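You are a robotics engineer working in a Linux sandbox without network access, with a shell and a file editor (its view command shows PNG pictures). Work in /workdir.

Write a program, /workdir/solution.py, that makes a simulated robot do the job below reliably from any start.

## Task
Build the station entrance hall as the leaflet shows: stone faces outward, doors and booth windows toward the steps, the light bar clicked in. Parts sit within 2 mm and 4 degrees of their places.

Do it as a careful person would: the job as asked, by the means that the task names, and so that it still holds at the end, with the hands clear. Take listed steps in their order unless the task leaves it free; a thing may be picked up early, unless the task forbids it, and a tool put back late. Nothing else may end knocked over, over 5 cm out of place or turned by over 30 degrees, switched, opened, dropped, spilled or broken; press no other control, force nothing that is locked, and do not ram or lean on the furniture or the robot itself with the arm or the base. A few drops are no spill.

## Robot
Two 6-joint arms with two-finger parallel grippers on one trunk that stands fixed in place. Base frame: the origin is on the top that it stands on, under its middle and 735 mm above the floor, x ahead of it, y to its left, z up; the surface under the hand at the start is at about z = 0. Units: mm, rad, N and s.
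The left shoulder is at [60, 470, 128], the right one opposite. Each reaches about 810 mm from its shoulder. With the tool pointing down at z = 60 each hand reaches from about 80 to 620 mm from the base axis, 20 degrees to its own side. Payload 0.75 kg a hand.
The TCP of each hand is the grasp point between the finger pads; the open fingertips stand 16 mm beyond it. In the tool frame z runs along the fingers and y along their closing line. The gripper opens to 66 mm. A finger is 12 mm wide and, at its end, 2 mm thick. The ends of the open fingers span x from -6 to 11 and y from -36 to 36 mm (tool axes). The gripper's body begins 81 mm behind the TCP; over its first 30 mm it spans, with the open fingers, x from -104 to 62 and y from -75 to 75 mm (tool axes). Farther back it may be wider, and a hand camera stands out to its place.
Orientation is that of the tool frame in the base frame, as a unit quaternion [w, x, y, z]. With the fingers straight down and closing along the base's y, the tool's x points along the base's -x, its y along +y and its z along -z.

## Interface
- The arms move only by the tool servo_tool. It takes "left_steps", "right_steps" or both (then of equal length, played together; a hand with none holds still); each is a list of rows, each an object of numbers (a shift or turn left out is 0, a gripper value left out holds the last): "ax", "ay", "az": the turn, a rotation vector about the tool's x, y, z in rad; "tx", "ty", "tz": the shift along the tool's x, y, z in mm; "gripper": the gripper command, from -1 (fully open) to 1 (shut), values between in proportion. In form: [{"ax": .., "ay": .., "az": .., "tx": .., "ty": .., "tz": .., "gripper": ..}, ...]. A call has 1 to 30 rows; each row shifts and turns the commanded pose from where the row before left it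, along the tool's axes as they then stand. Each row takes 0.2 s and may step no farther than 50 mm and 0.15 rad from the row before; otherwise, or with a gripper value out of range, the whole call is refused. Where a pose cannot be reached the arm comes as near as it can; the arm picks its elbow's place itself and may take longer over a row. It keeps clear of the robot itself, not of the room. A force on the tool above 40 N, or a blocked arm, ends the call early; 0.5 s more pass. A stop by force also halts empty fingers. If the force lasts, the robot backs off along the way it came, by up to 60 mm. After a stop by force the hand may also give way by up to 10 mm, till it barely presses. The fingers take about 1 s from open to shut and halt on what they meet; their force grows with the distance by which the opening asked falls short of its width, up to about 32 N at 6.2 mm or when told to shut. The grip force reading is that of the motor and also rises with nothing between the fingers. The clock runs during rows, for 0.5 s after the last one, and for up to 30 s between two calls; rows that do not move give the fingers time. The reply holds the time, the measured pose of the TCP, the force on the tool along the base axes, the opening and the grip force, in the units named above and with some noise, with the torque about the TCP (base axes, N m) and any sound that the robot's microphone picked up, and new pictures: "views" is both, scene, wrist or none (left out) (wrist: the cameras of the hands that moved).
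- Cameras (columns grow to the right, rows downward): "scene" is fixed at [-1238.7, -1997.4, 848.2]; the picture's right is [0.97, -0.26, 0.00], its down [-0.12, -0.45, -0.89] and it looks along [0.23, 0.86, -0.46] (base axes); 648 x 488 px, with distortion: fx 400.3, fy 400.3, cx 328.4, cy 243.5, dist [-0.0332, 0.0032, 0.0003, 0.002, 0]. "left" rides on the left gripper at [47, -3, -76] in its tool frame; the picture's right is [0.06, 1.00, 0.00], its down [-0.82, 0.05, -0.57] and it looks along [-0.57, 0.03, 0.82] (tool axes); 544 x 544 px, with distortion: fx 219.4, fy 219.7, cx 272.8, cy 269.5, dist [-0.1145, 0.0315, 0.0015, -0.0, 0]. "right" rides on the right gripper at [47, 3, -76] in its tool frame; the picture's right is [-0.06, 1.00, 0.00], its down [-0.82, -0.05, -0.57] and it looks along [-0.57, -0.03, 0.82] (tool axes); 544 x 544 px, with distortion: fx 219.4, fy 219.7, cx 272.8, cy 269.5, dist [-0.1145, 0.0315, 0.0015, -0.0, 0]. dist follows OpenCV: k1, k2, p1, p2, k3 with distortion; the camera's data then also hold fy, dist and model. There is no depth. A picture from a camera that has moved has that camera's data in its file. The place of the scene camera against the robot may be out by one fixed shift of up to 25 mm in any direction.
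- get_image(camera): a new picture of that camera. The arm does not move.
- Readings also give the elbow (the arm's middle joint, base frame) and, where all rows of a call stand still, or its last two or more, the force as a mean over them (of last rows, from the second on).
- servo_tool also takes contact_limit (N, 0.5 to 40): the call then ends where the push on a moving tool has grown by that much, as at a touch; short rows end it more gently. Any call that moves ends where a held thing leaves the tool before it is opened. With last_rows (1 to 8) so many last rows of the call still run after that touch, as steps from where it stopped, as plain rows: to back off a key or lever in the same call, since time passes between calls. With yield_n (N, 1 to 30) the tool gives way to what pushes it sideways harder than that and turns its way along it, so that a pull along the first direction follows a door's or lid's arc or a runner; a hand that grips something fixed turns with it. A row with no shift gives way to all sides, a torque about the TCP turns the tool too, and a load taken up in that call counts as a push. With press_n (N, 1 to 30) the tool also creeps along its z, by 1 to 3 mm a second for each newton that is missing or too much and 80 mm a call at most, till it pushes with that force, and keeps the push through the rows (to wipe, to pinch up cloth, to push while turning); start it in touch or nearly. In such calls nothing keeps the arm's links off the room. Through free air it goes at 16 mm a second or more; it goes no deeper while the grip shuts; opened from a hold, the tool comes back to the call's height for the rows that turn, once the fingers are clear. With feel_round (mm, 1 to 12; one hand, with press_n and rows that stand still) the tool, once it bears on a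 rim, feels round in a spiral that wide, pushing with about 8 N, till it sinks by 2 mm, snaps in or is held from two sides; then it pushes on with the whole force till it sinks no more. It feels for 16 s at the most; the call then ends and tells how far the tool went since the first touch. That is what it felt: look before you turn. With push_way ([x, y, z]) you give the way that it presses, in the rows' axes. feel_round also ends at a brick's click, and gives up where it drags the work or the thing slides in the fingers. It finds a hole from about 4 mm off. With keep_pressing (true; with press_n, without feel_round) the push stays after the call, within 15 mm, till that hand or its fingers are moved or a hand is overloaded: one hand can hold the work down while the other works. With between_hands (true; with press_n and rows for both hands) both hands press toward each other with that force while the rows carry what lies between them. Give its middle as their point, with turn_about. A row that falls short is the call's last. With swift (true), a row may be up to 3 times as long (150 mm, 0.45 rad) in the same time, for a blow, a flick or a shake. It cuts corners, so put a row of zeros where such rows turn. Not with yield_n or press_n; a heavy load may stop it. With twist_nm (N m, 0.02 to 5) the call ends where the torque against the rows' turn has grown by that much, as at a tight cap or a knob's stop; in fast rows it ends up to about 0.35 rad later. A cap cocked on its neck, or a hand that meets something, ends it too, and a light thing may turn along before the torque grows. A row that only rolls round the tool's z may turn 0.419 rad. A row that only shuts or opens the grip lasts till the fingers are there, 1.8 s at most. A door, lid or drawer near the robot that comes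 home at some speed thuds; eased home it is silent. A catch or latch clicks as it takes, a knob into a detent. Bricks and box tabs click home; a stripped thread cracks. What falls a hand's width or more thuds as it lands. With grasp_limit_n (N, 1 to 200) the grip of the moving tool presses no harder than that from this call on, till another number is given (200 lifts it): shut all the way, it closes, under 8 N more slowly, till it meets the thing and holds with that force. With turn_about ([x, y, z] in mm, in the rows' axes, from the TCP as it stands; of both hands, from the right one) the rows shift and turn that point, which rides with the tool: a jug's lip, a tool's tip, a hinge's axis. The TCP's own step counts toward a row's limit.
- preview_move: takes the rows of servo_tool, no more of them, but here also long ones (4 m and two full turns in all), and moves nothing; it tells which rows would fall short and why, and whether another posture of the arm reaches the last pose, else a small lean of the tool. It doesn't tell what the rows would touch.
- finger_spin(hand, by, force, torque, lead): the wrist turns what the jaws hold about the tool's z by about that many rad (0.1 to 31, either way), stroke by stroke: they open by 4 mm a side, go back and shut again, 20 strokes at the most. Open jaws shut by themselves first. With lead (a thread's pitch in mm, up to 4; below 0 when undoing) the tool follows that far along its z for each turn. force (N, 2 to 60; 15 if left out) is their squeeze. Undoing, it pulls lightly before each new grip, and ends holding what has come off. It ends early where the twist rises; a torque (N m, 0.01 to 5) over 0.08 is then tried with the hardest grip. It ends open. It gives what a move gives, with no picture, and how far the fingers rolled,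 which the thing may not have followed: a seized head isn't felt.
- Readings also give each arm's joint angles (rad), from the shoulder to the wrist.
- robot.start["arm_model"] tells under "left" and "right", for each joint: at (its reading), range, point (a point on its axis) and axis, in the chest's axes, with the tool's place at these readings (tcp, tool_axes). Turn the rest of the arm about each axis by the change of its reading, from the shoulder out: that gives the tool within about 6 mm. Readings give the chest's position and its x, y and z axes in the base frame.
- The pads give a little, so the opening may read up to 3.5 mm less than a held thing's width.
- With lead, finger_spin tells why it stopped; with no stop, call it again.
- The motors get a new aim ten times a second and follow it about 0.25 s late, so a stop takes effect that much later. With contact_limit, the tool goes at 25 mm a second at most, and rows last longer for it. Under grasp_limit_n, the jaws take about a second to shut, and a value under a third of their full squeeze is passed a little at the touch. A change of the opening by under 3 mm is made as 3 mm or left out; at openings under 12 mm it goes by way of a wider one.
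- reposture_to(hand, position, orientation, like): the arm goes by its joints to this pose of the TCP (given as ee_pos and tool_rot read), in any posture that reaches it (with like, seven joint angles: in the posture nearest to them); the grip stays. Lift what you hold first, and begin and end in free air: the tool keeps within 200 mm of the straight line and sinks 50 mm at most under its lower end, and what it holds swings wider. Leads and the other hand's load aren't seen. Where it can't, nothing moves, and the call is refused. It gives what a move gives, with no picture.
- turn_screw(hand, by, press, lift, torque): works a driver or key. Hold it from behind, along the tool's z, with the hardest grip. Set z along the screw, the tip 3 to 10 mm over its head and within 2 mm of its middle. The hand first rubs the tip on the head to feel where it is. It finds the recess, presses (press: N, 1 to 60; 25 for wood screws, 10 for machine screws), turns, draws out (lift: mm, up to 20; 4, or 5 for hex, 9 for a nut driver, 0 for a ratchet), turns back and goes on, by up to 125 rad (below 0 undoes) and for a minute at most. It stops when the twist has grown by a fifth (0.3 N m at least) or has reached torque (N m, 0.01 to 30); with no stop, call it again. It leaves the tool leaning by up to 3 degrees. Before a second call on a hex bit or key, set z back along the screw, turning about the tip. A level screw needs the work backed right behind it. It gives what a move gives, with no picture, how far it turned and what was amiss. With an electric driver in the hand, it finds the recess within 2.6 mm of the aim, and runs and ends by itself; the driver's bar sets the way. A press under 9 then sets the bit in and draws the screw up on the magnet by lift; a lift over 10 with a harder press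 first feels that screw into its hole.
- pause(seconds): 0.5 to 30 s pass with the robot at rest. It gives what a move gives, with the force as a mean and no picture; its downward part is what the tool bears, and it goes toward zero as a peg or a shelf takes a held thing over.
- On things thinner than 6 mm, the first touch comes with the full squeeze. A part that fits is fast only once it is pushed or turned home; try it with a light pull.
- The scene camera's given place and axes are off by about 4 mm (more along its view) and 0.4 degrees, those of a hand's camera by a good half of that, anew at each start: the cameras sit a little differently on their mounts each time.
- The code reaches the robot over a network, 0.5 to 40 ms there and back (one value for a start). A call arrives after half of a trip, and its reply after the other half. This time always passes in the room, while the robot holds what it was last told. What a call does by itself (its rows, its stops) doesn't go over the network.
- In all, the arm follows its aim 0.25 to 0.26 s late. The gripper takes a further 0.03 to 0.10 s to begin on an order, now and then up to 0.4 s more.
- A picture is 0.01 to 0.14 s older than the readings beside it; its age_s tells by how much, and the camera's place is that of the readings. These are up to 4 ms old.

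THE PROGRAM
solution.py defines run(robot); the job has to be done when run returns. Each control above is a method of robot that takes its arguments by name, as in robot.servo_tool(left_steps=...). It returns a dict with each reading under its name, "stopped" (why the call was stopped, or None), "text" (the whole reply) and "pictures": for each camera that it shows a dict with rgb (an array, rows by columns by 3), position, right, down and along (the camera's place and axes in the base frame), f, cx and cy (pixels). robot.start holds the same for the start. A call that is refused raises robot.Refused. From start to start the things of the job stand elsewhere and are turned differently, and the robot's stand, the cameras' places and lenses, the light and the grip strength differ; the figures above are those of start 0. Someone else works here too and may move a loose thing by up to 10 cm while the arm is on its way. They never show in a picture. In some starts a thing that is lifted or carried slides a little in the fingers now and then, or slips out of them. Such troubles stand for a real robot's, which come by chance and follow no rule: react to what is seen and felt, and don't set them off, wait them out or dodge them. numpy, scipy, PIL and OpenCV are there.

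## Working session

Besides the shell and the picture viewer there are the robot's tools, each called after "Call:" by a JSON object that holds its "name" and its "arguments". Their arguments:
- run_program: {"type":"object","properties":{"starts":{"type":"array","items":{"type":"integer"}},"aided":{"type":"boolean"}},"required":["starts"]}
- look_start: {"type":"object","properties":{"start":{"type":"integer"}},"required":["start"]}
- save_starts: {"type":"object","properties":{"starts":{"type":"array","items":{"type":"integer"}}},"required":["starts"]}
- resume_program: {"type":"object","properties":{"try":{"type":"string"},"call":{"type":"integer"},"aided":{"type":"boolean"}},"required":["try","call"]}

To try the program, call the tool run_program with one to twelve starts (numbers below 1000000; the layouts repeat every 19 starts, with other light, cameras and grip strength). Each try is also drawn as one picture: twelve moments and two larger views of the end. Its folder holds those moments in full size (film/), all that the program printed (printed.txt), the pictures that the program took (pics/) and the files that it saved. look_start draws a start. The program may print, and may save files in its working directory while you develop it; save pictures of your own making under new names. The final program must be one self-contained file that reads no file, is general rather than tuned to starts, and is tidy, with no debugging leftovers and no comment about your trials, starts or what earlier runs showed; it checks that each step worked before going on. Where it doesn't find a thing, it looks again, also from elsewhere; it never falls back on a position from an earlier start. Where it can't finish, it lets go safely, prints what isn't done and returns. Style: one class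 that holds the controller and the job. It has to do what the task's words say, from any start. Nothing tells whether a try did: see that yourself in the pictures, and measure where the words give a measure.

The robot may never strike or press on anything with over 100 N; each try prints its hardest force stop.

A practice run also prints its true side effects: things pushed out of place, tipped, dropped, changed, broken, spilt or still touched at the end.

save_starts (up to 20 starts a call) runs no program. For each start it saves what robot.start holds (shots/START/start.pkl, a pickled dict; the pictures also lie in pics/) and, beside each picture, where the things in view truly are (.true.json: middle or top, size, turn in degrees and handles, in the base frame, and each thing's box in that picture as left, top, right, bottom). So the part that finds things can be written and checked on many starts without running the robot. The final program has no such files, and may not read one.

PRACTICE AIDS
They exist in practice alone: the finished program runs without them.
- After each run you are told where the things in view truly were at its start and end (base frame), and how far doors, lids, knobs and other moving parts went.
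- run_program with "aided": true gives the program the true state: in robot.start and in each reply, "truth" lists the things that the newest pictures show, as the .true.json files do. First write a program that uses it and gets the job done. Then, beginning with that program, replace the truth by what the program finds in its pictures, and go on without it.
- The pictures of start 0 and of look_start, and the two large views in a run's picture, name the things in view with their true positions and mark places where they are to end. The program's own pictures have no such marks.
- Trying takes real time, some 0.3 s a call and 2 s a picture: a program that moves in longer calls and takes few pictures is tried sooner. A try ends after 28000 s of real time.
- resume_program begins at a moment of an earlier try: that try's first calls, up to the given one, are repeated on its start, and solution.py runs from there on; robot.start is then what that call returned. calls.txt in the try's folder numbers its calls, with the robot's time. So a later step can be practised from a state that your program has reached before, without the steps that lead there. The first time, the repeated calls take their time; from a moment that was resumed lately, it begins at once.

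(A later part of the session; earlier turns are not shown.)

Call:
{"name": "run_program", "arguments": {"starts": [200,201,202,203,204,205,206,207,208,209,210,211], "aided": false}}

```text
start 200: the program ran to its end; ended at 1446 s after 970 calls; force stops 0; side effects: none; picture: runs/063_start200/film.png
truly, at the start (base frame, mm): window wall middle [405.0, 35.0, 59.0], turned -90.0 degrees; door wall middle [350.0, 35.0, 59.0], turned -90.0 degrees; short side wall middle [295.0, 85.0, 59.0], turned -90.0 degrees; double bench middle [151.0, -40.0, 9.0], turned 2.0 degrees; short side wall middle [295.0, -15.0, 59.0], turned -90.0 degrees; ticket booth middle [117.0, 28.0, 18.0], turned -178.0 degrees; column middle [235.0, 135.0, 62.0], turned -90.0 degrees; column middle [235.0, 95.0, 62.0], turned -90.0 degrees; column middle [235.0, 55.0, 62.0], turned -90.0 degrees; column middle [235.0, 15.0, 62.0], turned -90.0 degrees; column middle [235.0, -25.0, 62.0], turned -90.0 degrees; column middle [235.0, -65.0, 62.0], turned -90.0 degrees; ceiling frame middle [275.0, -435.0, 20.0], turned -90.0 degrees; gabled roof middle [430.0, -450.0, 31.0], turned -90.0 degrees; clock turret middle [474.0, -186.0, 31.0], turned -12.0 degrees; dome middle [477.0, -255.0, 24.0], turned 31.0 degrees
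truly, at the end (base frame, mm): window wall middle [402.0, -200.0, 66.0], turned 90.0 degrees; door wall middle [338.0, -200.0, 66.0], turned -90.0 degrees; short side wall middle [370.0, -280.0, 66.0], turned 0.0 degrees; short side wall middle [370.0, -120.0, 66.0], turned -180.0 degrees; column middle [304.0, -120.0, 69.0], turned 90.0 degrees; column middle [304.0, -152.0, 69.0], turned 90.0 degrees; column middle [303.0, -184.0, 69.0], turned 90.0 degrees; column middle [304.0, -216.0, 69.0], turned -90.0 degrees; column middle [304.0, -248.0, 69.0], turned -90.0 degrees; column middle [304.0, -280.0, 69.0], turned 180.0 degrees; ceiling frame middle [352.0, -200.0, 127.0], turned -90.0 degrees; gabled roof middle [352.0, -200.0, 155.0], turned -90.0 degrees; clock turret middle [352.0, -200.0, 193.0], turned 0.0 degrees; dome middle [352.0, -200.0, 223.0], turned -36.0 degrees; stepped podium middle [343.0, -200.0, 15.0], turned -90.0 degrees; green project board middle [450.0, -200.0, 8.0], turned -90.0 degrees

start 201: the program ran to its end; ended at 1330 s after 914 calls; force stops 0; side effects: none; picture: runs/063_start201/film.png
truly, at the start (base frame, mm): window wall middle [405.0, 35.0, 59.0], turned -90.0 degrees; door wall middle [350.0, 35.0, 59.0], turned -90.0 degrees; short side wall middle [295.0, 85.0, 59.0], turned -90.0 degrees; short side wall middle [295.0, -15.0, 59.0], turned -90.0 degrees; double bench middle [50.0, -244.0, 9.0], turned -114.0 degrees; ticket booth middle [150.0, -131.0, 18.0], turned 122.0 degrees; column middle [235.0, 135.0, 62.0], turned -90.0 degrees; column middle [235.0, 95.0, 62.0], turned -90.0 degrees; column middle [235.0, 55.0, 62.0], turned -90.0 degrees; column middle [235.0, 15.0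, 62.0], turned -90.0 degrees; column middle [235.0, -25.0, 62.0], turned -90.0 degrees; column middle [235.0, -65.0, 62.0], turned -90.0 degrees; ceiling frame middle [275.0, -435.0, 20.0], turned -90.0 degrees; gabled roof middle [430.0, -450.0, 31.0], turned -90.0 degrees; clock turret middle [475.0, -50.0, 31.0], turned 176.0 degrees; dome middle [449.0, -331.0, 24.0], turned 57.0 degrees
truly, at the end (base frame, mm): window wall middle [402.0, -200.0, 66.0], turned 90.0 degrees; door wall middle [338.0, -200.0, 66.0], turned -90.0 degrees; short side wall middle [370.0, -280.0, 66.0], turned 0.0 degrees; short side wall middle [370.0, -120.0, 66.0], turned -180.0 degrees; column middle [303.0, -120.0, 69.0], turned 90.0 degrees; column middle [303.0, -152.0, 69.0], turned 90.0 degrees; column middle [304.0, -184.0, 69.0], turned -90.0 degrees; column middle [304.0, -216.0, 69.0], turned -90.0 degrees; column middle [304.0, -248.0, 69.0], turned -90.0 degrees; column middle [304.0, -280.0, 69.0], turned 180.0 degrees; ceiling frame middle [353.0, -200.0, 127.0], turned -90.0 degrees; gabled roof middle [352.0, -200.0, 155.0], turned -90.0 degrees; clock turret middle [352.0, -201.0, 193.0], turned 90.0 degrees; dome middle [352.0, -201.0, 223.0], turned 153.0 degrees; stepped podium middle [343.0, -200.0, 15.0], turned -90.0 degrees; green project board middle [450.0, -200.0, 8.0], turned -90.0 degrees

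start 202: the program ran to its end; ended at 1629 s after 1056 calls; force stops 0; side effects: none; picture: runs/063_start202/film.png
truly, at the start (base frame, mm): window wall middle [405.0, 35.0, 59.0], turned -90.0 degrees; door wall middle [350.0, 35.0, 59.0], turned -90.0 degrees; short side wall middle [295.0, 85.0, 59.0], turned -90.0 degrees; double bench middle [283.0, 176.0, 18.0], turned 7.0 degrees; short side wall middle [295.0, -15.0, 59.0], turned -90.0 degrees; double bench middle [418.0, -356.0, 18.0], turned -171.0 degrees; ticket booth middle [199.0, -63.0, 27.0], turned -76.0 degrees; column middle [235.0, 135.0, 62.0], turned -90.0 degrees; column middle [235.0, 95.0, 62.0], turned -90.0 degrees; column middle [235.0, 55.0, 62.0], turned -90.0 degrees; column middle [235.0, 15.0, 62.0], turned -90.0 degrees; column middle [235.0, -25.0, 62.0], turned -90.0 degrees; column middle [235.0, -65.0, 62.0], turned -90.0 degrees; ceiling frame middle [275.0, -435.0, 20.0], turned -90.0 degrees; gabled roof middle [477.0, -533.0, 31.0], turned 160.0 degrees; clock turret middle [397.0, 160.0, 31.0], turned 3.0 degrees
truly, at the end (base frame, mm): window wall middle [402.0, -200.0, 66.0], turned 90.0 degrees; door wall middle [337.0, -201.0, 66.0], turned -90.0 degrees; short side wall middle [370.0, -280.0, 66.0], turned 0.0 degrees; short side wall middle [369.0, -120.0, 66.0], turned -180.0 degrees; column middle [303.0, -120.0, 69.0], turned 90.0 degrees; column middle [303.0, -152.0, 69.0], turned 90.0 degrees; column middle [303.0, -184.0, 69.0], turned 90.0 degrees; column middle [303.0, -216.0, 69.0], turned -90.0 degrees; column middle [303.0, -248.0, 69.0], turned -90.0 degrees; column middle [304.0, -280.0, 69.0], turned -179.0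 degrees; ceiling frame middle [352.0, -200.0, 127.0], turned -90.0 degrees; gabled roof middle [351.0, -200.0, 155.0], turned -90.0 degrees; clock turret middle [351.0, -200.0, 193.0], turned -90.0 degrees; dome middle [351.0, -200.0, 223.0], turned 12.0 degrees; stepped podium middle [343.0, -200.0, 15.0], turned -90.0 degrees; green project board middle [450.0, -200.0, 8.0], turned -90.0 degrees
Setback: the arm was stopped on its way: stopped in row 5 (right hand): the held thing left the tool; the commanded pose is now the measured one.

start 203: the program ran to its end; ended at 1612 s after 1200 calls; force stops 0; side effects: none; picture: runs/063_start203/film.png
truly, at the start (base frame, mm): window wall middle [405.0, -65.0, 59.0], turned -90.0 degrees; door wall middle [350.0, -65.0, 59.0], turned -90.0 degrees; short side wall middle [295.0, -15.0, 59.0], turned -90.0 degrees; double bench middle [153.0, -215.0, 9.0], turned 120.0 degrees; short side wall middle [295.0, -115.0, 59.0], turned -90.0 degrees; double bench middle [178.0, -330.0, 14.0], turned 50.0 degrees; ticket booth middle [161.0, -280.0, 18.0], turned -56.0 degrees; column middle [235.0, 35.0, 62.0], turned -90.0 degrees; column middle [235.0, -5.0, 62.0], turned -90.0 degrees; column middle [235.0, -45.0, 62.0], turned -90.0 degrees; column middle [235.0, -85.0, 62.0], turned -90.0 degrees; column middle [235.0, -125.0, 62.0], turned -90.0 degrees; column middle [235.0, -165.0, 62.0], turned -90.0 degrees; ceiling frame middle [275.0, -535.0, 20.0], turned -90.0 degrees; gabled roof middle [430.0, -550.0, 31.0], turned -90.0 degrees; clock turret middle [313.0, 122.0, 22.0], turned 66.0 degrees
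truly, at the end (base frame, mm): window wall middle [402.0, -300.0, 66.0], turned 90.0 degrees; door wall middle [338.0, -300.0, 66.0], turned -90.0 degrees; short side wall middle [369.0, -380.0, 66.0], turned 0.0 degrees; short side wall middle [370.0, -220.0, 66.0], turned 180.0 degrees; column middle [303.0, -380.0, 69.0], turned 180.0 degrees; column middle [303.0, -220.0, 69.0], turned 0.0 degrees; column middle [303.0, -252.0, 69.0], turned -90.0 degrees; column middle [303.0, -284.0, 69.0], turned -90.0 degrees; column middle [303.0, -316.0, 69.0], turned -90.0 degrees; column middle [303.0, -348.0, 69.0], turned -90.0 degrees; ceiling frame middle [352.0, -300.0, 127.0], turned -90.0 degrees; gabled roof middle [352.0, -300.0, 155.0], turned -90.0 degrees; clock turret middle [353.0, -300.0, 193.0], turned 0.0 degrees; dome middle [353.0, -300.0, 223.0], turned -2.0 degrees; stepped podium middle [343.0, -300.0, 15.0], turned -90.0 degrees; green project board middle [450.0, -300.0, 8.0], turned -90.0 degrees
Setback: there is no clear way for the bench.

start 204: the program ran to its end; ended at 1645 s after 1092 calls; force stops 0; side effects: none; picture: runs/063_start204/film.png
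truly, at the start (base frame, mm): window wall middle [405.0, -65.0, 59.0], turned -90.0 degrees; door wall middle [350.0, -65.0, 59.0], turned -90.0 degrees; short side wall middle [295.0, -15.0, 59.0], turned -90.0 degrees; short side wall middle [295.0, -115.0, 59.0], turned -90.0 degrees; double bench middle [385.0, -430.0, 18.0], turned -19.0 degrees; ticket booth middle [162.0, -306.0, 18.0], turned -129.0 degrees; column middle [235.0, 35.0, 62.0], turned -90.0 degrees; column middle [235.0, -5.0, 62.0], turned -90.0 degrees; column middle [235.0, -45.0, 62.0], turned -90.0 degrees; column middle [235.0, -85.0, 62.0], turned -90.0 degrees; column middle [235.0, -125.0, 62.0], turned -90.0 degrees; column middle [235.0, -165.0, 62.0], turned -90.0 degrees; ceiling frame middle [275.0, -535.0, 20.0], turned -90.0 degrees; gabled roof middle [428.0, -578.0, 31.0], turned 94.0 degrees; clock turret middle [322.0, 106.0, 13.0], turned 81.0 degrees; dome middle [450.0, -404.0, 24.0], turned 128.0 degrees
truly, at the end (base frame, mm): window wall middle [402.0, -300.0, 66.0], turned 90.0 degrees; door wall middle [338.0, -300.0, 66.0], turned -90.0 degrees; short side wall middle [369.0, -380.0, 66.0], turned 0.0 degrees; short side wall middle [369.0, -220.0, 66.0], turned 180.0 degrees; column middle [303.0, -220.0, 69.0], turned 0.0 degrees; column middle [303.0, -252.0, 69.0], turned -90.0 degrees; column middle [303.0, -284.0, 69.0], turned -90.0 degrees; column middle [303.0, -316.0, 69.0], turned -90.0 degrees; column middle [303.0, -348.0, 69.0], turned -90.0 degrees; column middle [303.0, -380.0, 69.0], turned -180.0 degrees; ceiling frame middle [352.0, -300.0, 127.0], turned -90.0 degrees; gabled roof middle [352.0, -300.0, 155.0], turned -90.0 degrees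; clock turret middle [351.0, -299.0, 193.0], turned 90.0 degrees; dome middle [352.0, -299.0, 223.0], turned 55.0 degrees; stepped podium middle [343.0, -300.0, 15.0], turned -90.0 degrees; green project board middle [450.0, -300.0, 8.0], turned -90.0 degrees
Setback: the window wall does not sit well in the fingers.

start 205: the program ran to its end; ended at 1349 s after 916 calls; force stops 0; side effects: none; picture: runs/063_start205/film.png
truly, at the start (base frame, mm): window wall middle [405.0, -65.0, 59.0], turned -90.0 degrees; door wall middle [350.0, -65.0, 59.0], turned -90.0 degrees; short side wall middle [295.0, -15.0, 59.0], turned -90.0 degrees; short side wall middle [295.0, -115.0, 59.0], turned -90.0 degrees; double bench middle [144.0, -328.0, 9.0], turned 99.0 degrees; ticket booth middle [146.0, -249.0, 18.0], turned -76.0 degrees; column middle [235.0, 35.0, 62.0], turned -90.0 degrees; column middle [235.0, -5.0, 62.0], turned -90.0 degrees; column middle [235.0, -45.0, 62.0], turned -90.0 degrees; column middle [235.0, -85.0, 62.0], turned -90.0 degrees; column middle [235.0, -125.0, 62.0], turned -90.0 degrees; column middle [235.0, -165.0, 62.0], turned -90.0 degrees; ceiling frame middle [247.0, -516.0, 20.0], turned -107.0 degrees; gabled roof middle [430.0, -550.0, 31.0], turned -90.0 degrees; dome middle [475.0, -412.0, 24.0], turned -90.0 degrees; light bar middle [458.0, -300.0, 13.0], turned -90.0 degrees
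truly, at the end (base frame, mm): window wall middle [402.0, -300.0, 66.0], turned 90.0 degrees; door wall middle [338.0, -300.0, 66.0], turned -90.0 degrees; short side wall middle [370.0, -380.0, 66.0], turned 0.0 degrees; short side wall middle [369.0, -220.0, 66.0], turned -180.0 degrees; column middle [304.0, -220.0, 69.0], turned 0.0 degrees; column middle [304.0, -252.0, 69.0], turned -90.0 degrees; column middle [304.0, -284.0, 69.0], turned -89.0 degrees; column middle [304.0, -316.0, 69.0], turned -90.0 degrees; column middle [304.0, -348.0, 69.0], turned -90.0 degrees; column middle [304.0, -380.0, 69.0], turned -180.0 degrees; ceiling frame middle [352.0, -300.0, 127.0], turned -90.0 degrees; gabled roof middle [353.0, -300.0, 155.0], turned 90.0 degrees; clock turret middle [353.0, -300.0, 193.0], turned 90.0 degrees; dome middle [353.0, -300.0, 223.0], turned 9.0 degrees; stepped podium middle [343.0, -300.0, 15.0], turned -90.0 degrees; green project board middle [450.0, -300.0, 8.0], turned -90.0 degrees

start 206: the program ran to its end; ended at 1444 s after 963 calls; force stops 0; side effects: none; picture: runs/063_start206/film.png
truly, at the start (base frame, mm): window wall middle [405.0, 35.0, 59.0], turned -90.0 degrees; door wall middle [350.0, 35.0, 59.0], turned -90.0 degrees; short side wall middle [295.0, 85.0, 59.0], turned -90.0 degrees; short side wall middle [295.0, -15.0, 59.0], turned -90.0 degrees; double bench middle [181.0, -413.0, 15.0], turned 0.0 degrees; ticket booth middle [129.0, -177.0, 18.0], turned 51.0 degrees; column middle [235.0, 135.0, 62.0], turned -90.0 degrees; column middle [235.0, 95.0, 62.0], turned -90.0 degrees; column middle [235.0, 55.0, 62.0], turned -90.0 degrees; column middle [235.0, 15.0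, 62.0], turned -90.0 degrees; column middle [235.0, -25.0, 62.0], turned -90.0 degrees; column middle [235.0, -65.0, 62.0], turned -90.0 degrees; ceiling frame middle [275.0, -435.0, 20.0], turned -90.0 degrees; gabled roof middle [430.0, -450.0, 31.0], turned -90.0 degrees; clock turret middle [285.0, -72.0, 31.0], turned -81.0 degrees; dome middle [440.0, -332.0, 24.0], turned -14.0 degrees
truly, at the end (base frame, mm): window wall middle [402.0, -200.0, 66.0], turned 90.0 degrees; door wall middle [337.0, -200.0, 66.0], turned -90.0 degrees; short side wall middle [370.0, -280.0, 66.0], turned 0.0 degrees; short side wall middle [370.0, -120.0, 66.0], turned -180.0 degrees; column middle [303.0, -120.0, 69.0], turned 90.0 degrees; column middle [303.0, -152.0, 69.0], turned 90.0 degrees; column middle [303.0, -184.0, 69.0], turned -90.0 degrees; column middle [303.0, -216.0, 69.0], turned -90.0 degrees; column middle [303.0, -248.0, 69.0], turned -90.0 degrees; column middle [304.0, -280.0, 69.0], turned -180.0 degrees; ceiling frame middle [352.0, -200.0, 127.0], turned -90.0 degrees; gabled roof middle [352.0, -200.0, 155.0], turned 90.0 degrees; clock turret middle [352.0, -199.0, 193.0], turned 0.0 degrees; dome middle [352.0, -199.0, 223.0], turned 139.0 degrees; stepped podium middle [343.0, -200.0, 15.0], turned -90.0 degrees; green project board middle [450.0, -200.0, 8.0], turned -90.0 degrees

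start 207: the program ran to its end; ended at 1555 s after 1179 calls; force stops 0; side effects: none; picture: runs/063_start207/film.png
truly, at the start (base frame, mm): window wall middle [405.0, 35.0, 59.0], turned -90.0 degrees; door wall middle [350.0, 35.0, 59.0], turned -90.0 degrees; short side wall middle [295.0, 85.0, 59.0], turned -90.0 degrees; double bench middle [111.0, -97.0, 9.0], turned 179.0 degrees; short side wall middle [295.0, -15.0, 59.0], turned -90.0 degrees; double bench middle [103.0, -359.0, 9.0], turned -26.0 degrees; ticket booth middle [448.0, 41.0, 27.0], turned -40.0 degrees; column middle [235.0, 135.0, 62.0], turned -90.0 degrees; column middle [235.0, 95.0, 62.0], turned -90.0 degrees; column middle [235.0, 55.0, 62.0], turned -90.0 degrees; column middle [235.0, 15.0, 62.0], turned -90.0 degrees; column middle [235.0, -25.0, 62.0], turned -90.0 degrees; column middle [235.0, -65.0, 62.0], turned -90.0 degrees; ceiling frame middle [275.0, -435.0, 20.0], turned -90.0 degrees; gabled roof middle [456.0, -531.0, 31.0], turned 155.0 degrees; clock turret middle [366.0, 173.0, 31.0], turned 158.0 degrees
truly, at the end (base frame, mm): window wall middle [402.0, -200.0, 66.0], turned 90.0 degrees; door wall middle [338.0, -201.0, 66.0], turned -90.0 degrees; short side wall middle [370.0, -281.0, 66.0], turned 0.0 degrees; short side wall middle [370.0, -121.0, 66.0], turned 180.0 degrees; column middle [303.0, -120.0, 69.0], turned 90.0 degrees; column middle [304.0, -152.0, 69.0], turned 90.0 degrees; column middle [304.0, -184.0, 69.0], turned -90.0 degrees; column middle [304.0, -216.0, 69.0], turned -90.0 degrees; column middle [303.0, -248.0, 69.0], turned -90.0 degrees; column middle [303.0, -281.0, 69.0], turned 180.0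 degrees; ceiling frame middle [352.0, -200.0, 127.0], turned -90.0 degrees; gabled roof middle [353.0, -201.0, 155.0], turned 90.0 degrees; clock turret middle [353.0, -200.0, 193.0], turned 90.0 degrees; dome middle [353.0, -200.0, 223.0], turned -162.0 degrees; stepped podium middle [343.0, -200.0, 15.0], turned -90.0 degrees; green project board middle [450.0, -200.0, 8.0], turned -90.0 degrees
Setback: no grip was found for the bench.
Setback: the arm fell short.
Setback: the arm was stopped on its way: stopped in row 29 (right hand): the arm was blocked (arm near the robot's body); the commanded pose is now the measured one.

start 208: the program ran to its end; ended at 1733 s after 1151 calls; force stops 0; side effects: none; picture: runs/063_start208/film.png
truly, at the start (base frame, mm): window wall middle [405.0, 35.0, 59.0], turned -90.0 degrees; door wall middle [350.0, 35.0, 59.0], turned -90.0 degrees; short side wall middle [295.0, 85.0, 59.0], turned -90.0 degrees; double bench middle [166.0, -71.0, 9.0], turned -88.0 degrees; short side wall middle [295.0, -15.0, 59.0], turned -90.0 degrees; double bench middle [97.0, -328.0, 9.0], turned 103.0 degrees; ticket booth middle [105.0, -74.0, 18.0], turned -54.0 degrees; column middle [235.0, 135.0, 62.0], turned -90.0 degrees; column middle [235.0, 95.0, 62.0], turned -90.0 degrees; column middle [235.0, 55.0, 62.0], turned -90.0 degrees; column middle [235.0, 15.0, 62.0], turned -90.0 degrees; column middle [235.0, -25.0, 62.0], turned -90.0 degrees; column middle [235.0, -65.0, 62.0], turned -90.0 degrees; ceiling frame middle [275.0, -435.0, 20.0], turned -90.0 degrees; gabled roof middle [430.0, -450.0, 31.0], turned -90.0 degrees; clock turret middle [459.0, -76.0, 31.0], turned -180.0 degrees
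truly, at the end (base frame, mm): window wall middle [401.0, -200.0, 66.0], turned 90.0 degrees; door wall middle [338.0, -200.0, 66.0], turned -90.0 degrees; short side wall middle [370.0, -280.0, 66.0], turned 0.0 degrees; short side wall middle [370.0, -120.0, 66.0], turned 179.0 degrees; column middle [303.0, -120.0, 69.0], turned 89.0 degrees; column middle [303.0, -152.0, 69.0], turned 89.0 degrees; column middle [303.0, -184.0, 69.0], turned 90.0 degrees; column middle [303.0, -216.0, 69.0], turned -90.0 degrees; column middle [303.0, -248.0, 69.0], turned -91.0 degrees; column middle [303.0, -280.0, 69.0], turned 180.0 degrees; ceiling frame middle [352.0, -200.0, 127.0], turned -90.0 degrees; gabled roof middle [351.0, -200.0, 155.0], turned -90.0 degrees; clock turret middle [351.0, -200.0, 193.0], turned 90.0 degrees; dome middle [351.0, -200.0, 223.0], turned -55.0 degrees; stepped podium middle [343.0, -200.0, 15.0], turned -90.0 degrees; green project board middle [450.0, -200.0, 8.0], turned -90.0 degrees
Setback: the arm was stopped on its way: stopped in row 30 (right hand): the held thing left the tool; the commanded pose is now the measured one.

start 209: the program ran to its end; ended at 1537 s after 1020 calls; force stops 0; side effects: none; picture: runs/063_start209/film.png
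truly, at the start (base frame, mm): window wall middle [405.0, 35.0, 59.0], turned -90.0 degrees; door wall middle [350.0, 35.0, 59.0], turned -90.0 degrees; short side wall middle [295.0, 85.0, 59.0], turned -90.0 degrees; short side wall middle [295.0, -15.0, 59.0], turned -90.0 degrees; double bench middle [218.0, -311.0, 18.0], turned 143.0 degrees; ticket booth middle [229.0, -152.0, 27.0], turned 142.0 degrees; column middle [235.0, 135.0, 62.0], turned -90.0 degrees; column middle [235.0, 95.0, 62.0], turned -90.0 degrees; column middle [235.0, 55.0, 62.0], turned -90.0 degrees; column middle [235.0, 15.0, 62.0], turned -90.0 degrees; column middle [235.0, -25.0, 62.0], turned -90.0 degrees; column middle [235.0, -65.0, 62.0], turned -90.0 degrees; ceiling frame middle [275.0, -435.0, 20.0], turned -90.0 degrees; gabled roof middle [430.0, -450.0, 31.0], turned -90.0 degrees; clock turret middle [469.0, -153.0, 31.0], turned 145.0 degrees; dome middle [475.0, -312.0, 24.0], turned -90.0 degrees
truly, at the end (base frame, mm): window wall middle [401.0, -200.0, 66.0], turned 90.0 degrees; door wall middle [338.0, -200.0, 66.0], turned -90.0 degrees; short side wall middle [369.0, -280.0, 66.0], turned 0.0 degrees; short side wall middle [370.0, -120.0, 66.0], turned 180.0 degrees; column middle [304.0, -280.0, 69.0], turned 180.0 degrees; column middle [304.0, -119.0, 69.0], turned 90.0 degrees; column middle [304.0, -151.0, 69.0], turned 90.0 degrees; column middle [303.0, -184.0, 69.0], turned -90.0 degrees; column middle [303.0, -215.0, 69.0], turned -90.0 degrees; column middle [303.0, -247.0, 69.0], turned -90.0 degrees; ceiling frame middle [352.0, -199.0, 127.0], turned -90.0 degrees; gabled roof middle [352.0, -199.0, 155.0], turned 90.0 degrees; clock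 turret middle [352.0, -199.0, 193.0], turned 90.0 degrees; dome middle [352.0, -199.0, 223.0], turned -62.0 degrees; stepped podium middle [343.0, -200.0, 15.0], turned -90.0 degrees; green project board middle [450.0, -200.0, 8.0], turned -90.0 degrees

start 210: the program ran to its end; ended at 1623 s after 1072 calls; force stops 0; side effects: none; picture: runs/063_start210/film.png
truly, at the start (base frame, mm): window wall middle [405.0, 35.0, 59.0], turned -90.0 degrees; door wall middle [350.0, 35.0, 59.0], turned -90.0 degrees; short side wall middle [295.0, 85.0, 59.0], turned -90.0 degrees; double bench middle [451.0, 42.0, 18.0], turned -148.0 degrees; short side wall middle [295.0, -15.0, 59.0], turned -90.0 degrees; double bench middle [221.0, -244.0, 18.0], turned -32.0 degrees; ticket booth middle [132.0, -203.0, 18.0], turned 57.0 degrees; column middle [235.0, 135.0, 62.0], turned -90.0 degrees; column middle [235.0, 95.0, 62.0], turned -90.0 degrees; column middle [235.0, 55.0, 62.0], turned -90.0 degrees; column middle [235.0, 15.0, 62.0], turned -90.0 degrees; column middle [235.0, -25.0, 62.0], turned -90.0 degrees; column middle [235.0, -65.0, 62.0], turned -90.0 degrees; ceiling frame middle [283.0, -474.0, 20.0], turned 93.0 degrees; gabled roof middle [474.0, -539.0, 31.0], turned -40.0 degrees; clock turret middle [312.0, -70.0, 31.0], turned -68.0 degrees
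truly, at the end (base frame, mm): window wall middle [402.0, -199.0, 66.0], turned 90.0 degrees; door wall middle [337.0, -199.0, 66.0], turned -90.0 degrees; short side wall middle [370.0, -280.0, 66.0], turned 0.0 degrees; short side wall middle [370.0, -119.0, 66.0], turned 180.0 degrees; column middle [303.0, -120.0, 69.0], turned 90.0 degrees; column middle [303.0, -152.0, 69.0], turned 90.0 degrees; column middle [303.0, -184.0, 69.0], turned 90.0 degrees; column middle [303.0, -216.0, 69.0], turned -90.0 degrees; column middle [303.0, -248.0, 69.0], turned -90.0 degrees; column middle [303.0, -280.0, 69.0], turned -180.0 degrees; ceiling frame middle [352.0, -200.0, 127.0], turned -90.0 degrees; gabled roof middle [352.0, -200.0, 155.0], turned 90.0 degrees; clock turret middle [352.0, -200.0, 193.0], turned 0.0 degrees; dome middle [352.0, -200.0, 223.0], turned -82.0 degrees; stepped podium middle [342.0, -199.0, 15.0], turned -90.0 degrees; green project board middle [450.0, -200.0, 8.0], turned -90.0 degrees
Setback: the light bar is no longer where it was.
Setback: the bench is no longer where it was.
Setback: no grip was found for the bench.

start 211: the program ran to its end; ended at 1632 s after 1036 calls; force stops 0; side effects: none; picture: runs/063_start211/film.png
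truly, at the start (base frame, mm): window wall middle [405.0, 35.0, 59.0], turned -90.0 degrees; door wall middle [350.0, 35.0, 59.0], turned -90.0 degrees; short side wall middle [295.0, 85.0, 59.0], turned -90.0 degrees; double bench middle [183.0, -33.0, 15.0], turned -16.0 degrees; short side wall middle [295.0, -15.0, 59.0], turned -90.0 degrees; ticket booth middle [55.0, -101.0, 18.0], turned -177.0 degrees; column middle [235.0, 135.0, 62.0], turned -90.0 degrees; column middle [235.0, 95.0, 62.0], turned -90.0 degrees; column middle [235.0, 55.0, 62.0], turned -90.0 degrees; column middle [235.0, 15.0, 62.0], turned -90.0 degrees; column middle [235.0, -25.0, 62.0], turned -90.0 degrees; column middle [235.0, -65.0, 62.0], turned -90.0 degrees; ceiling frame middle [268.0, -415.0, 20.0], turned 77.0 degrees; gabled roof middle [430.0, -450.0, 31.0], turned -90.0 degrees; clock turret middle [467.0, 52.0, 31.0], turned -75.0 degrees; dome middle [438.0, -323.0, 24.0], turned 99.0 degrees
truly, at the end (base frame, mm): window wall middle [401.0, -201.0, 66.0], turned 90.0 degrees; door wall middle [338.0, -201.0, 66.0], turned -90.0 degrees; short side wall middle [370.0, -281.0, 66.0], turned 0.0 degrees; short side wall middle [370.0, -120.0, 66.0], turned 180.0 degrees; column middle [303.0, -281.0, 69.0], turned 180.0 degrees; column middle [303.0, -121.0, 69.0], turned 90.0 degrees; column middle [303.0, -153.0, 69.0], turned 90.0 degrees; column middle [303.0, -185.0, 69.0], turned -90.0 degrees; column middle [303.0, -217.0, 69.0], turned -90.0 degrees; column middle [303.0, -249.0, 69.0], turned -90.0 degrees; ceiling frame middle [352.0, -201.0, 127.0], turned -90.0 degrees; gabled roof middle [352.0, -201.0, 155.0], turned 90.0 degrees; clock turret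 middle [352.0, -201.0, 193.0], turned 0.0 degrees; dome middle [352.0, -201.0, 223.0], turned -151.0 degrees; stepped podium middle [343.0, -200.0, 15.0], turned -90.0 degrees; green project board middle [450.0, -200.0, 8.0], turned -90.0 degrees
```

```bash
cd /workdir && cmp solution.py tmp/solution_063.py && echo same && python tmp/inner.py 063 booth && python tmp/inner.py 063 bar && ls -la tmp/mbooth.png tmp/mbar.png && cat tmp/inner.py
```

```text
same
-rw-r--r-- 1 agent agent 2117625 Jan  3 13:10 tmp/mbar.png
-rw-r--r-- 1 agent agent 1677117 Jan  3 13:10 tmp/mbooth.png
"""inner.py RUN booth|bar: one crop per start"""
import sys,glob,os,json,cv2,numpy as np
ims=[]; mode=sys.argv[2]
for d in sorted(glob.glob('/workdir/runs/%s_start*'%sys.argv[1]),key=lambda d:int(d.split('start')[-1])):
    n=int(d.split('start')[-1]); y=-200-100*(n%19 in(13,14,15))
    F={int(os.path.basename(f).split('_')[0]):f for f in glob.glob(d+'/pics/*.png') if 'scene' not in f}; J={i:json.load(open(f[:-3]+'json')) for i,f in F.items()}
    def tcp(j): return np.array(j['position'])+np.c_[j['right'],j['down'],j['along']]@[0,-4.8,89]
    pairs=[i for i in sorted(F) if 'right' in F[i] and 'left' in F.get(i+1,'')]
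    if mode=='booth': C=[i+1 for i in pairs if tcp(J[i])[2]>95 and np.hypot(*(tcp(J[i])[:2]-(402,y)))<40 and i>150]; C=[c for c in C if sum(c<=k<=c+14 for k in C)>=3]; p=np.array([378,y,35.]); half=85
    else:
        top=[i for i in pairs if tcp(J[i])[2]>185]; C=[i for i in pairs if top and i<top[0]-12][::-1]; p=np.array([365,y,126.]); half=110
    if not C: continue
    j=J[C[0]]; R=np.c_[j['right'],j['down'],j['along']]; P=(p-j['position'])@R
    r=(P[0]**2+P[1]**2)/P[2]**2; g=1-.1145*r+.0315*r*r; u=219.4*P[:2]/P[2]*g+[272.8,269.5]; h=min(half*219/np.linalg.norm(P),260); S=320; s=S/2/h
    im=cv2.warpAffine(cv2.imread(F[C[0]]),np.array([[-s,0,S/2+s*u[0]],[0,-s,S/2+s*u[1]]]),(S,S),flags=cv2.INTER_CUBIC)
    if mode=='booth': im=np.ascontiguousarray(im[::-1,::-1])
    cv2.putText(im,'%d: %d'%(n,C[0]),(2,14),0,.5,(0,255,255),1); ims.append(im)
ims+=[ims[0]*0]*(-len(ims)%4)
cv2.imwrite('/workdir/tmp/m%s.png'%mode,np.vstack([np.hstack(ims[k:k+4]) for k in range(0,len(ims),4)]))
```

View /workdir/tmp/mbooth.png

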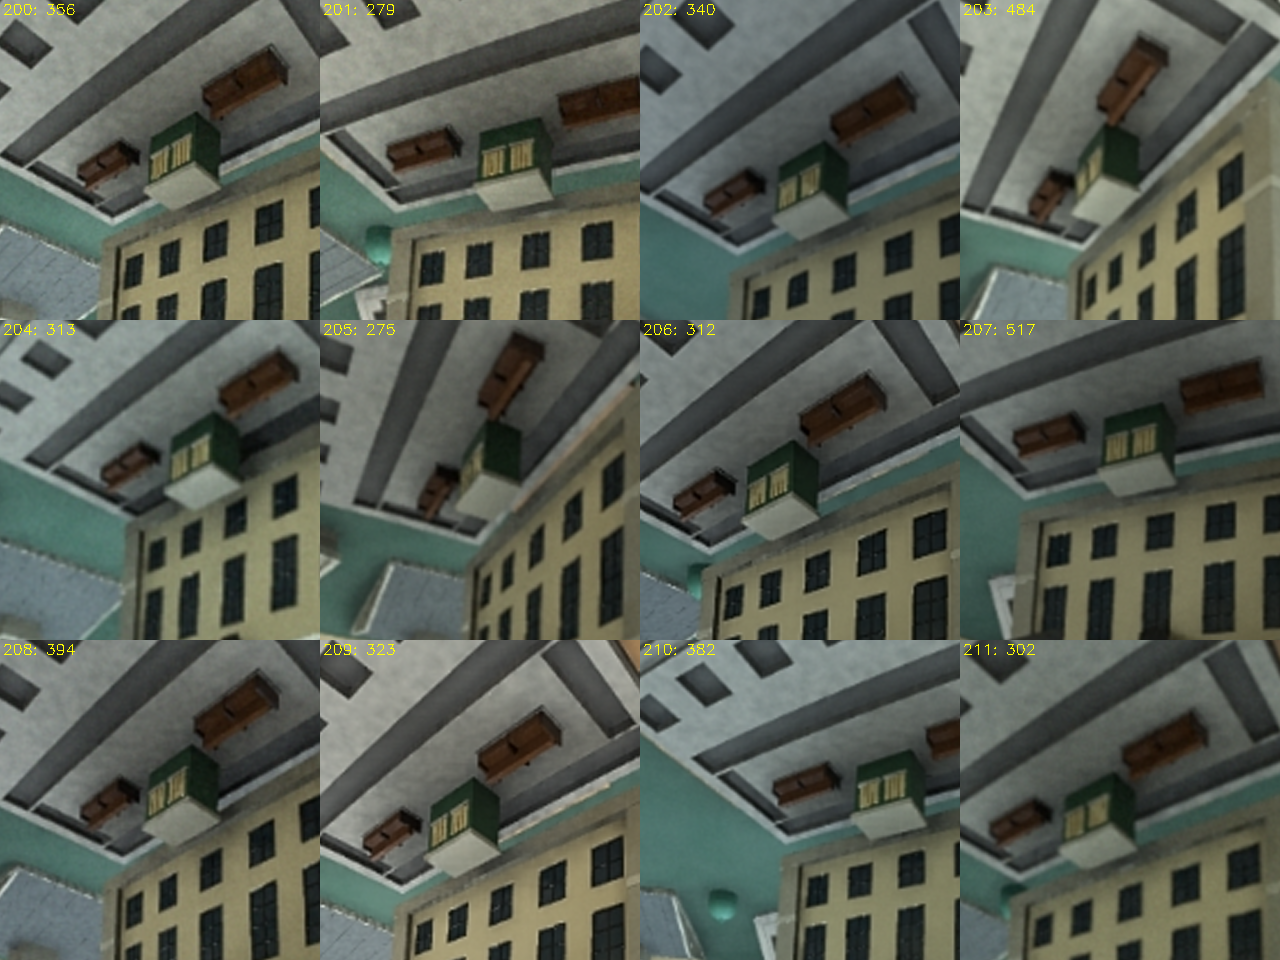

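View /workdir/tmp/mbar.png

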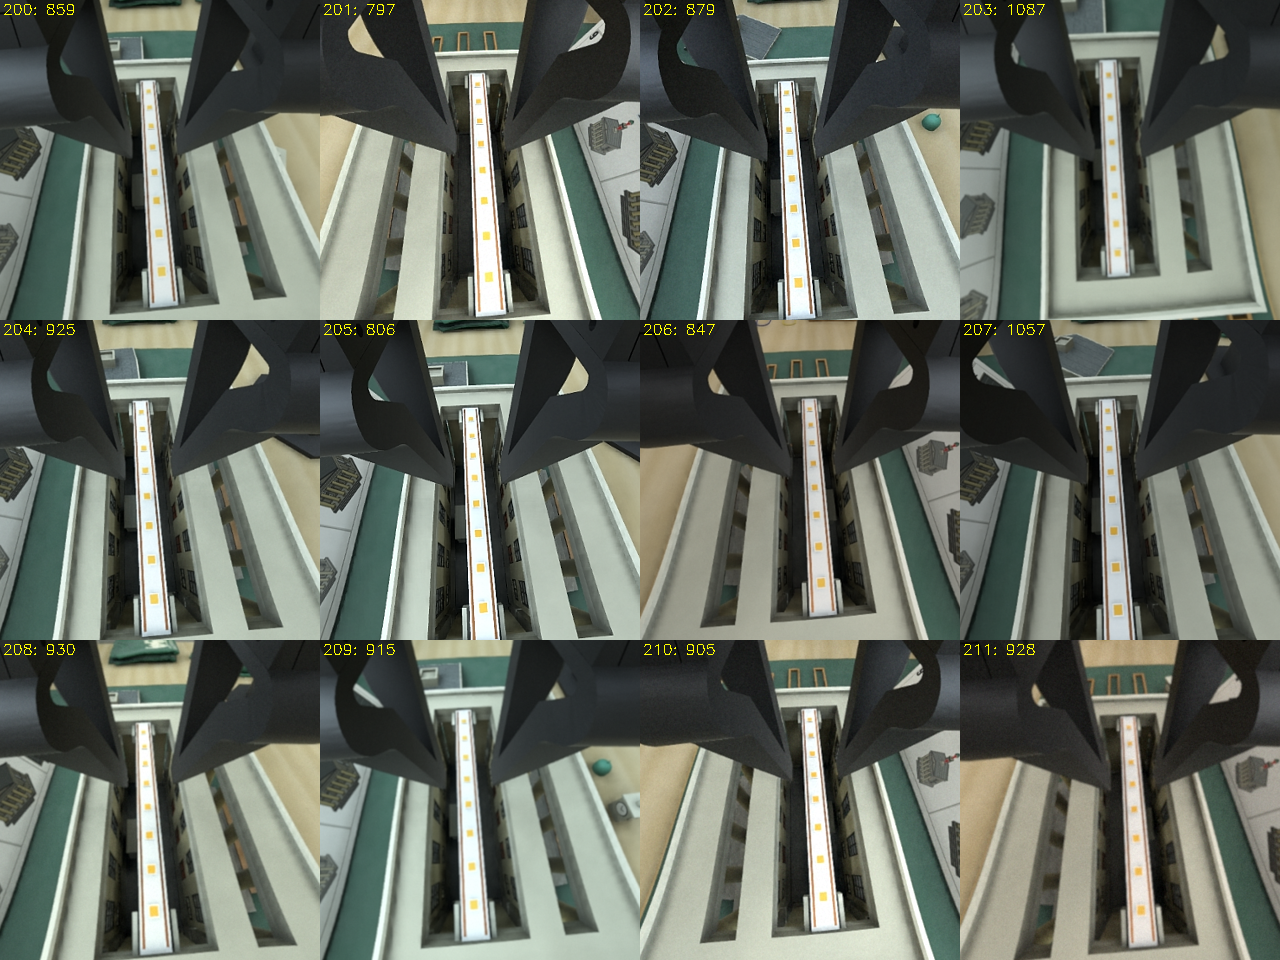

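```bash
cd /workdir && ls runs/063_start202 && for s in 200 201 202 203 204 205 206 207 208 209 210 211; do echo "== $s"; cat runs/063_start$s/printed.txt | cut -c1-200; done; head -5 runs/063_start202/calls.txt | cut -c1-300
```

```text
calls.txt
film
film.png
pics
printed.txt
solution.py
== 200
== 201
== 202
Setback: the arm was stopped on its way: stopped in row 5 (right hand): the held thing left the tool; the commanded pose is now the measured one.
== 203
Setback: there is no clear way for the bench.
== 204
Setback: the window wall does not sit well in the fingers.
== 205
== 206
== 207
Setback: no grip was found for the bench.
Setback: the arm fell short.
Setback: the arm was stopped on its way: stopped in row 29 (right hand): the arm was blocked (arm near the robot's body); the commanded pose is now the measured one.
== 208
Setback: the arm was stopped on its way: stopped in row 30 (right hand): the held thing left the tool; the commanded pose is now the measured one.
== 209
== 210
Setback: the light bar is no longer where it was.
Setback: the bench is no longer where it was.
Setback: no grip was found for the bench.
== 211
1 0.1 s preview_move
2 5.7 s servo_tool
3 5.7 s preview_move
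4 7.1 s servo_tool
5 7.1 s get_image
```

```bash
cd /workdir && grep -n -i "click" solution.py | head -30; for s in 200 201 202 203 204 205 206 207 208 209 210 211; do echo "== $s: $(grep -c -i click runs/063_start$s/calls.txt) clicks; thuds $(grep -c -i thud runs/063_start$s/calls.txt)"; done; grep -n -i "slip\|left the" runs/063_start202/calls.txt runs/063_start208/calls.txt | cut -c1-300 | head
```

```text
1886:            heard.append('snap' in self.reply['text'] or 'click' in self.reply['text'])
1896:        thing.base, thing.place, clicked = base, place, step.form is not BAR
1903:            return clicked and thing.share > FAINT and (misfit(step.form, thing.T, goal()) < bounds).all()
1923:                clicked |= self.press(arm, [4] if clicked else range(4, 34, 4))
== 200: 0 clicks; thuds 0
== 201: 0 clicks; thuds 0
== 202: 0 clicks; thuds 0
== 203: 0 clicks; thuds 0
== 204: 0 clicks; thuds 0
== 205: 0 clicks; thuds 0
== 206: 0 clicks; thuds 0
== 207: 0 clicks; thuds 0
== 208: 0 clicks; thuds 0
== 209: 0 clicks; thuds 0
== 210: 0 clicks; thuds 0
== 211: 0 clicks; thuds 0
```

```bash
cd /workdir && sed -n 1870,1935p solution.py; cat tmp/seq.py; ls tmp | head -100
```

```text
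            if miss[2] < depth - 2.3:
                return True
            if arm.force[2] > 5.5 or (np.abs(miss[:2]).max() > 1.3 and miss[2] > depth - 0.7):
                break
        lead[:2] = np.clip(lead - 0.25 * miss, -1.5, 1.5)[:2]
        self.bring(arm, shifted(goal, Z * (depth + 3) + lead + shy))
        return False

    def press(self, arm, forces):
        """Bears straight down with these forces in turn, till a snap is heard, and eases off; True after a snap."""
        start, (T, points, axes) = self.tool(arm), chain(arm.name, arm.q)
        J = jacobian(points, axes, T[:3, 3])
        give = -J[2] / STIFFNESS
        aim, heard = arm.q + FRICTION_MIDDLE + FRICTION_BAND * np.clip(give / 0.0003, -1, 1), []
        for force in forces:
            stopped = self.send(arm, [aim + give * force], rest=2)
            heard.append('snap' in self.reply['text'] or 'click' in self.reply['text'])
            if stopped or any(heard[:-1]):
                break
            aim = aim - 0.6 * np.linalg.solve(J, offset(self.tool(arm), start) * (1, 1, 0, 1, 1, 1))
        self.send(arm, [arm.q + FRICTION_MIDDLE + 0.5 * give], rest=1)
        return any(heard)

    def seat(self, step, base, place):
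        """Sets the part in the right hand into its place on the base, shy of a close neighbour, and lets it go."""
        arm, thing = self.right, self.right.held
        thing.base, thing.place, clicked = base, place, step.form is not BAR

        def goal(height=0):
            return shifted(base.T @ inverse(base.place) @ place, Z * height)

        def home(aside, above):
            bounds = np.array([aside, above, 4]) * (2.3 if step.form is BAR else 1)  # its snap vouches for the bar
            return clicked and thing.share > FAINT and (misfit(step.form, thing.T, goal()) < bounds).all()

        def check(twice=False):
            if not self.gauge_held(arm, arms, twice=twice) or self.slide(arm) > MOST_SLIDE:
                raise RuntimeError(f'the {step.form.name} does not sit well in the fingers')

        entries = [shifted(goal(step.depth + 22), base.T[:3, 1] * aside) for aside in (0, -9, 9)]
        shafts = [np.vstack([carry(T, thing.shape.probes) + Z * up for up in (-16, 30, 75)]) for T in entries]
        entry = entries[clearance(np.array(shafts), self.obstacles(arm), 5.0).argmax()]
        self.carry_to(arm, entry)
        arms = self.watch(goal(step.depth + 4))
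        check()
        self.bring(arm, shifted(entry, -Z * 16))
        lead, shy = 0.6 * inward(arm.name, goal()), offset(entry, entries[0])[:3] / 8
        for count, aside in enumerate(PECKS):
            self.bring(arm, shifted(goal(step.depth + 4), shy), rest=1)
            check(count % 3 == 2)
            aside = aside + shy * max(-aside @ shy, 0) / 2.5
            if any(self.peck(arm, shifted(goal(), aside), step.depth, lead, shy) for _ in range(2)):
                self.bring(arm, goal(), 3, touching=True)
                clicked |= self.press(arm, [4] if clicked else range(4, 34, 4))
                self.gauge_held(arm, arms, True)
                if home(3, 3):
                    break
                self.bring(arm, shifted(thing.T, Z * (step.depth + 4)))
                check()
        else:
            raise RuntimeError(f'the {step.form.name} does not go into its place')
        if base is not self.plate and step.form is not DOME or step.form is FRAME:
            self.centre(arm, arms)
        self.release(arm)
        for again in (False, True):
            views = self.close_views(thing) if again else [self.snap(each) for each in arms]
"""seq.py RUN side first last n [x y z half]: crops around a world point (by the given camera data)"""
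import sys,glob,os,json,cv2,numpy as np
sys.path.insert(0,'/workdir/dev')
run,side,a,z,n=sys.argv[1],sys.argv[2],*map(int,sys.argv[3:6])
p=np.array(list(map(float,sys.argv[6:9]))) if len(sys.argv)>6 else np.array([352,-200,60.]); half=float(sys.argv[9]) if len(sys.argv)>9 else 150
F=sorted(glob.glob(f'/workdir/runs/{run}/pics/*{side}*.png'),key=lambda f:int(os.path.basename(f).split('_')[0]))
F=[f for f in F if a<=int(os.path.basename(f).split('_')[0])<=z and 'scene' not in f]
out=[]
for f in F:
    j=json.load(open(f[:-3]+'json')); R=np.c_[j['right'],j['down'],j['along']]; P=(p-j['position'])@R
    if P[2]<30: continue
    r=(P[0]**2+P[1]**2)/P[2]**2; g=1-.1145*r+.0315*r*r; u=219.4*P[:2]/P[2]*g+[272.8,269.5]
    if not(20<u[0]<524 and 10<u[1]<380): continue
    out.append((f,u,min(max(half*219/np.linalg.norm(P),30),250)))
if len(out)>n: out=[out[int(i)] for i in np.linspace(0,len(out)-1,n)]
cols=6 if len(out)>12 else 4 if len(out)>6 else 3; S=1280//cols; ims=[]
for f,u,h in out:
    im=cv2.imread(f); s=S/2/h; im=cv2.warpAffine(im,np.array([[-s,0,S/2+s*u[0]],[0,-s,S/2+s*u[1]]]),(S,S),flags=cv2.INTER_CUBIC)
    cv2.putText(im,os.path.basename(f)[:-4],(2,14),0,.5,(0,255,255),1); ims.append(im)
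ims+=[ims[0]*0]*(-len(ims)%cols)
cv2.imwrite('/workdir/tmp/m.png',np.vstack([np.hstack(ims[k:k+cols]) for k in range(0,len(ims),cols)]))
L1.pkl
a.txt
absent.py
all.py
b.txt
ba.py
ba2.py
ba_004_start6.pkl
ba_005_start0.pkl
bench.py
bfit.py
bias.py
bl.py
body.pkl
body.py
body2.py
body3.py
cal.py
cal2.py
calls.py
cams.py
cfit.py
cs.py
cu.py
d.txt
d3.txt
d8.txt
dA.txt
dB.txt
dC.txt
d_c14.txt
d_old.txt
dall.sh
det.py
dist.py
e.py
end.py
ev.sh
faces.py
fing.py
fitall.pkl
fitall.py
gb.py
gb.sh
gb_base_0.pkl
gb_base_1.pkl
gb_v1_0.pkl
gb_v1_1.pkl
gb_v2_0.pkl
gb_v2_1.pkl
gb_v3_0.pkl
gb_v3_1.pkl
gb_v4_0.pkl
gb_v4_1.pkl
gb_v5_0.pkl
gb_v5_1.pkl
gbr.py
gbs.py
gc
gcases.pkl
ge.py
gm.py
gm2.py
gref.pkl
grows.pkl
gt.py
gv.py
gw.py
hand.py
ids.py
inner.py
ins.py
jt.py
kin0.py
kp.py
lay
lg.py
lg.sh
lib.py
loc6.py
loc_006_start10.pkl
loc_006_start18.pkl
m.png
m1.png
m2.png
mbar.png
mbooth.png
mf2.py
mfit.py
mont.py
o1.txt
o113.txt
o116.txt
o2.txt
o_bench.txt
o_column.txt
odd.py
off.py
or1.py
or2.py
```

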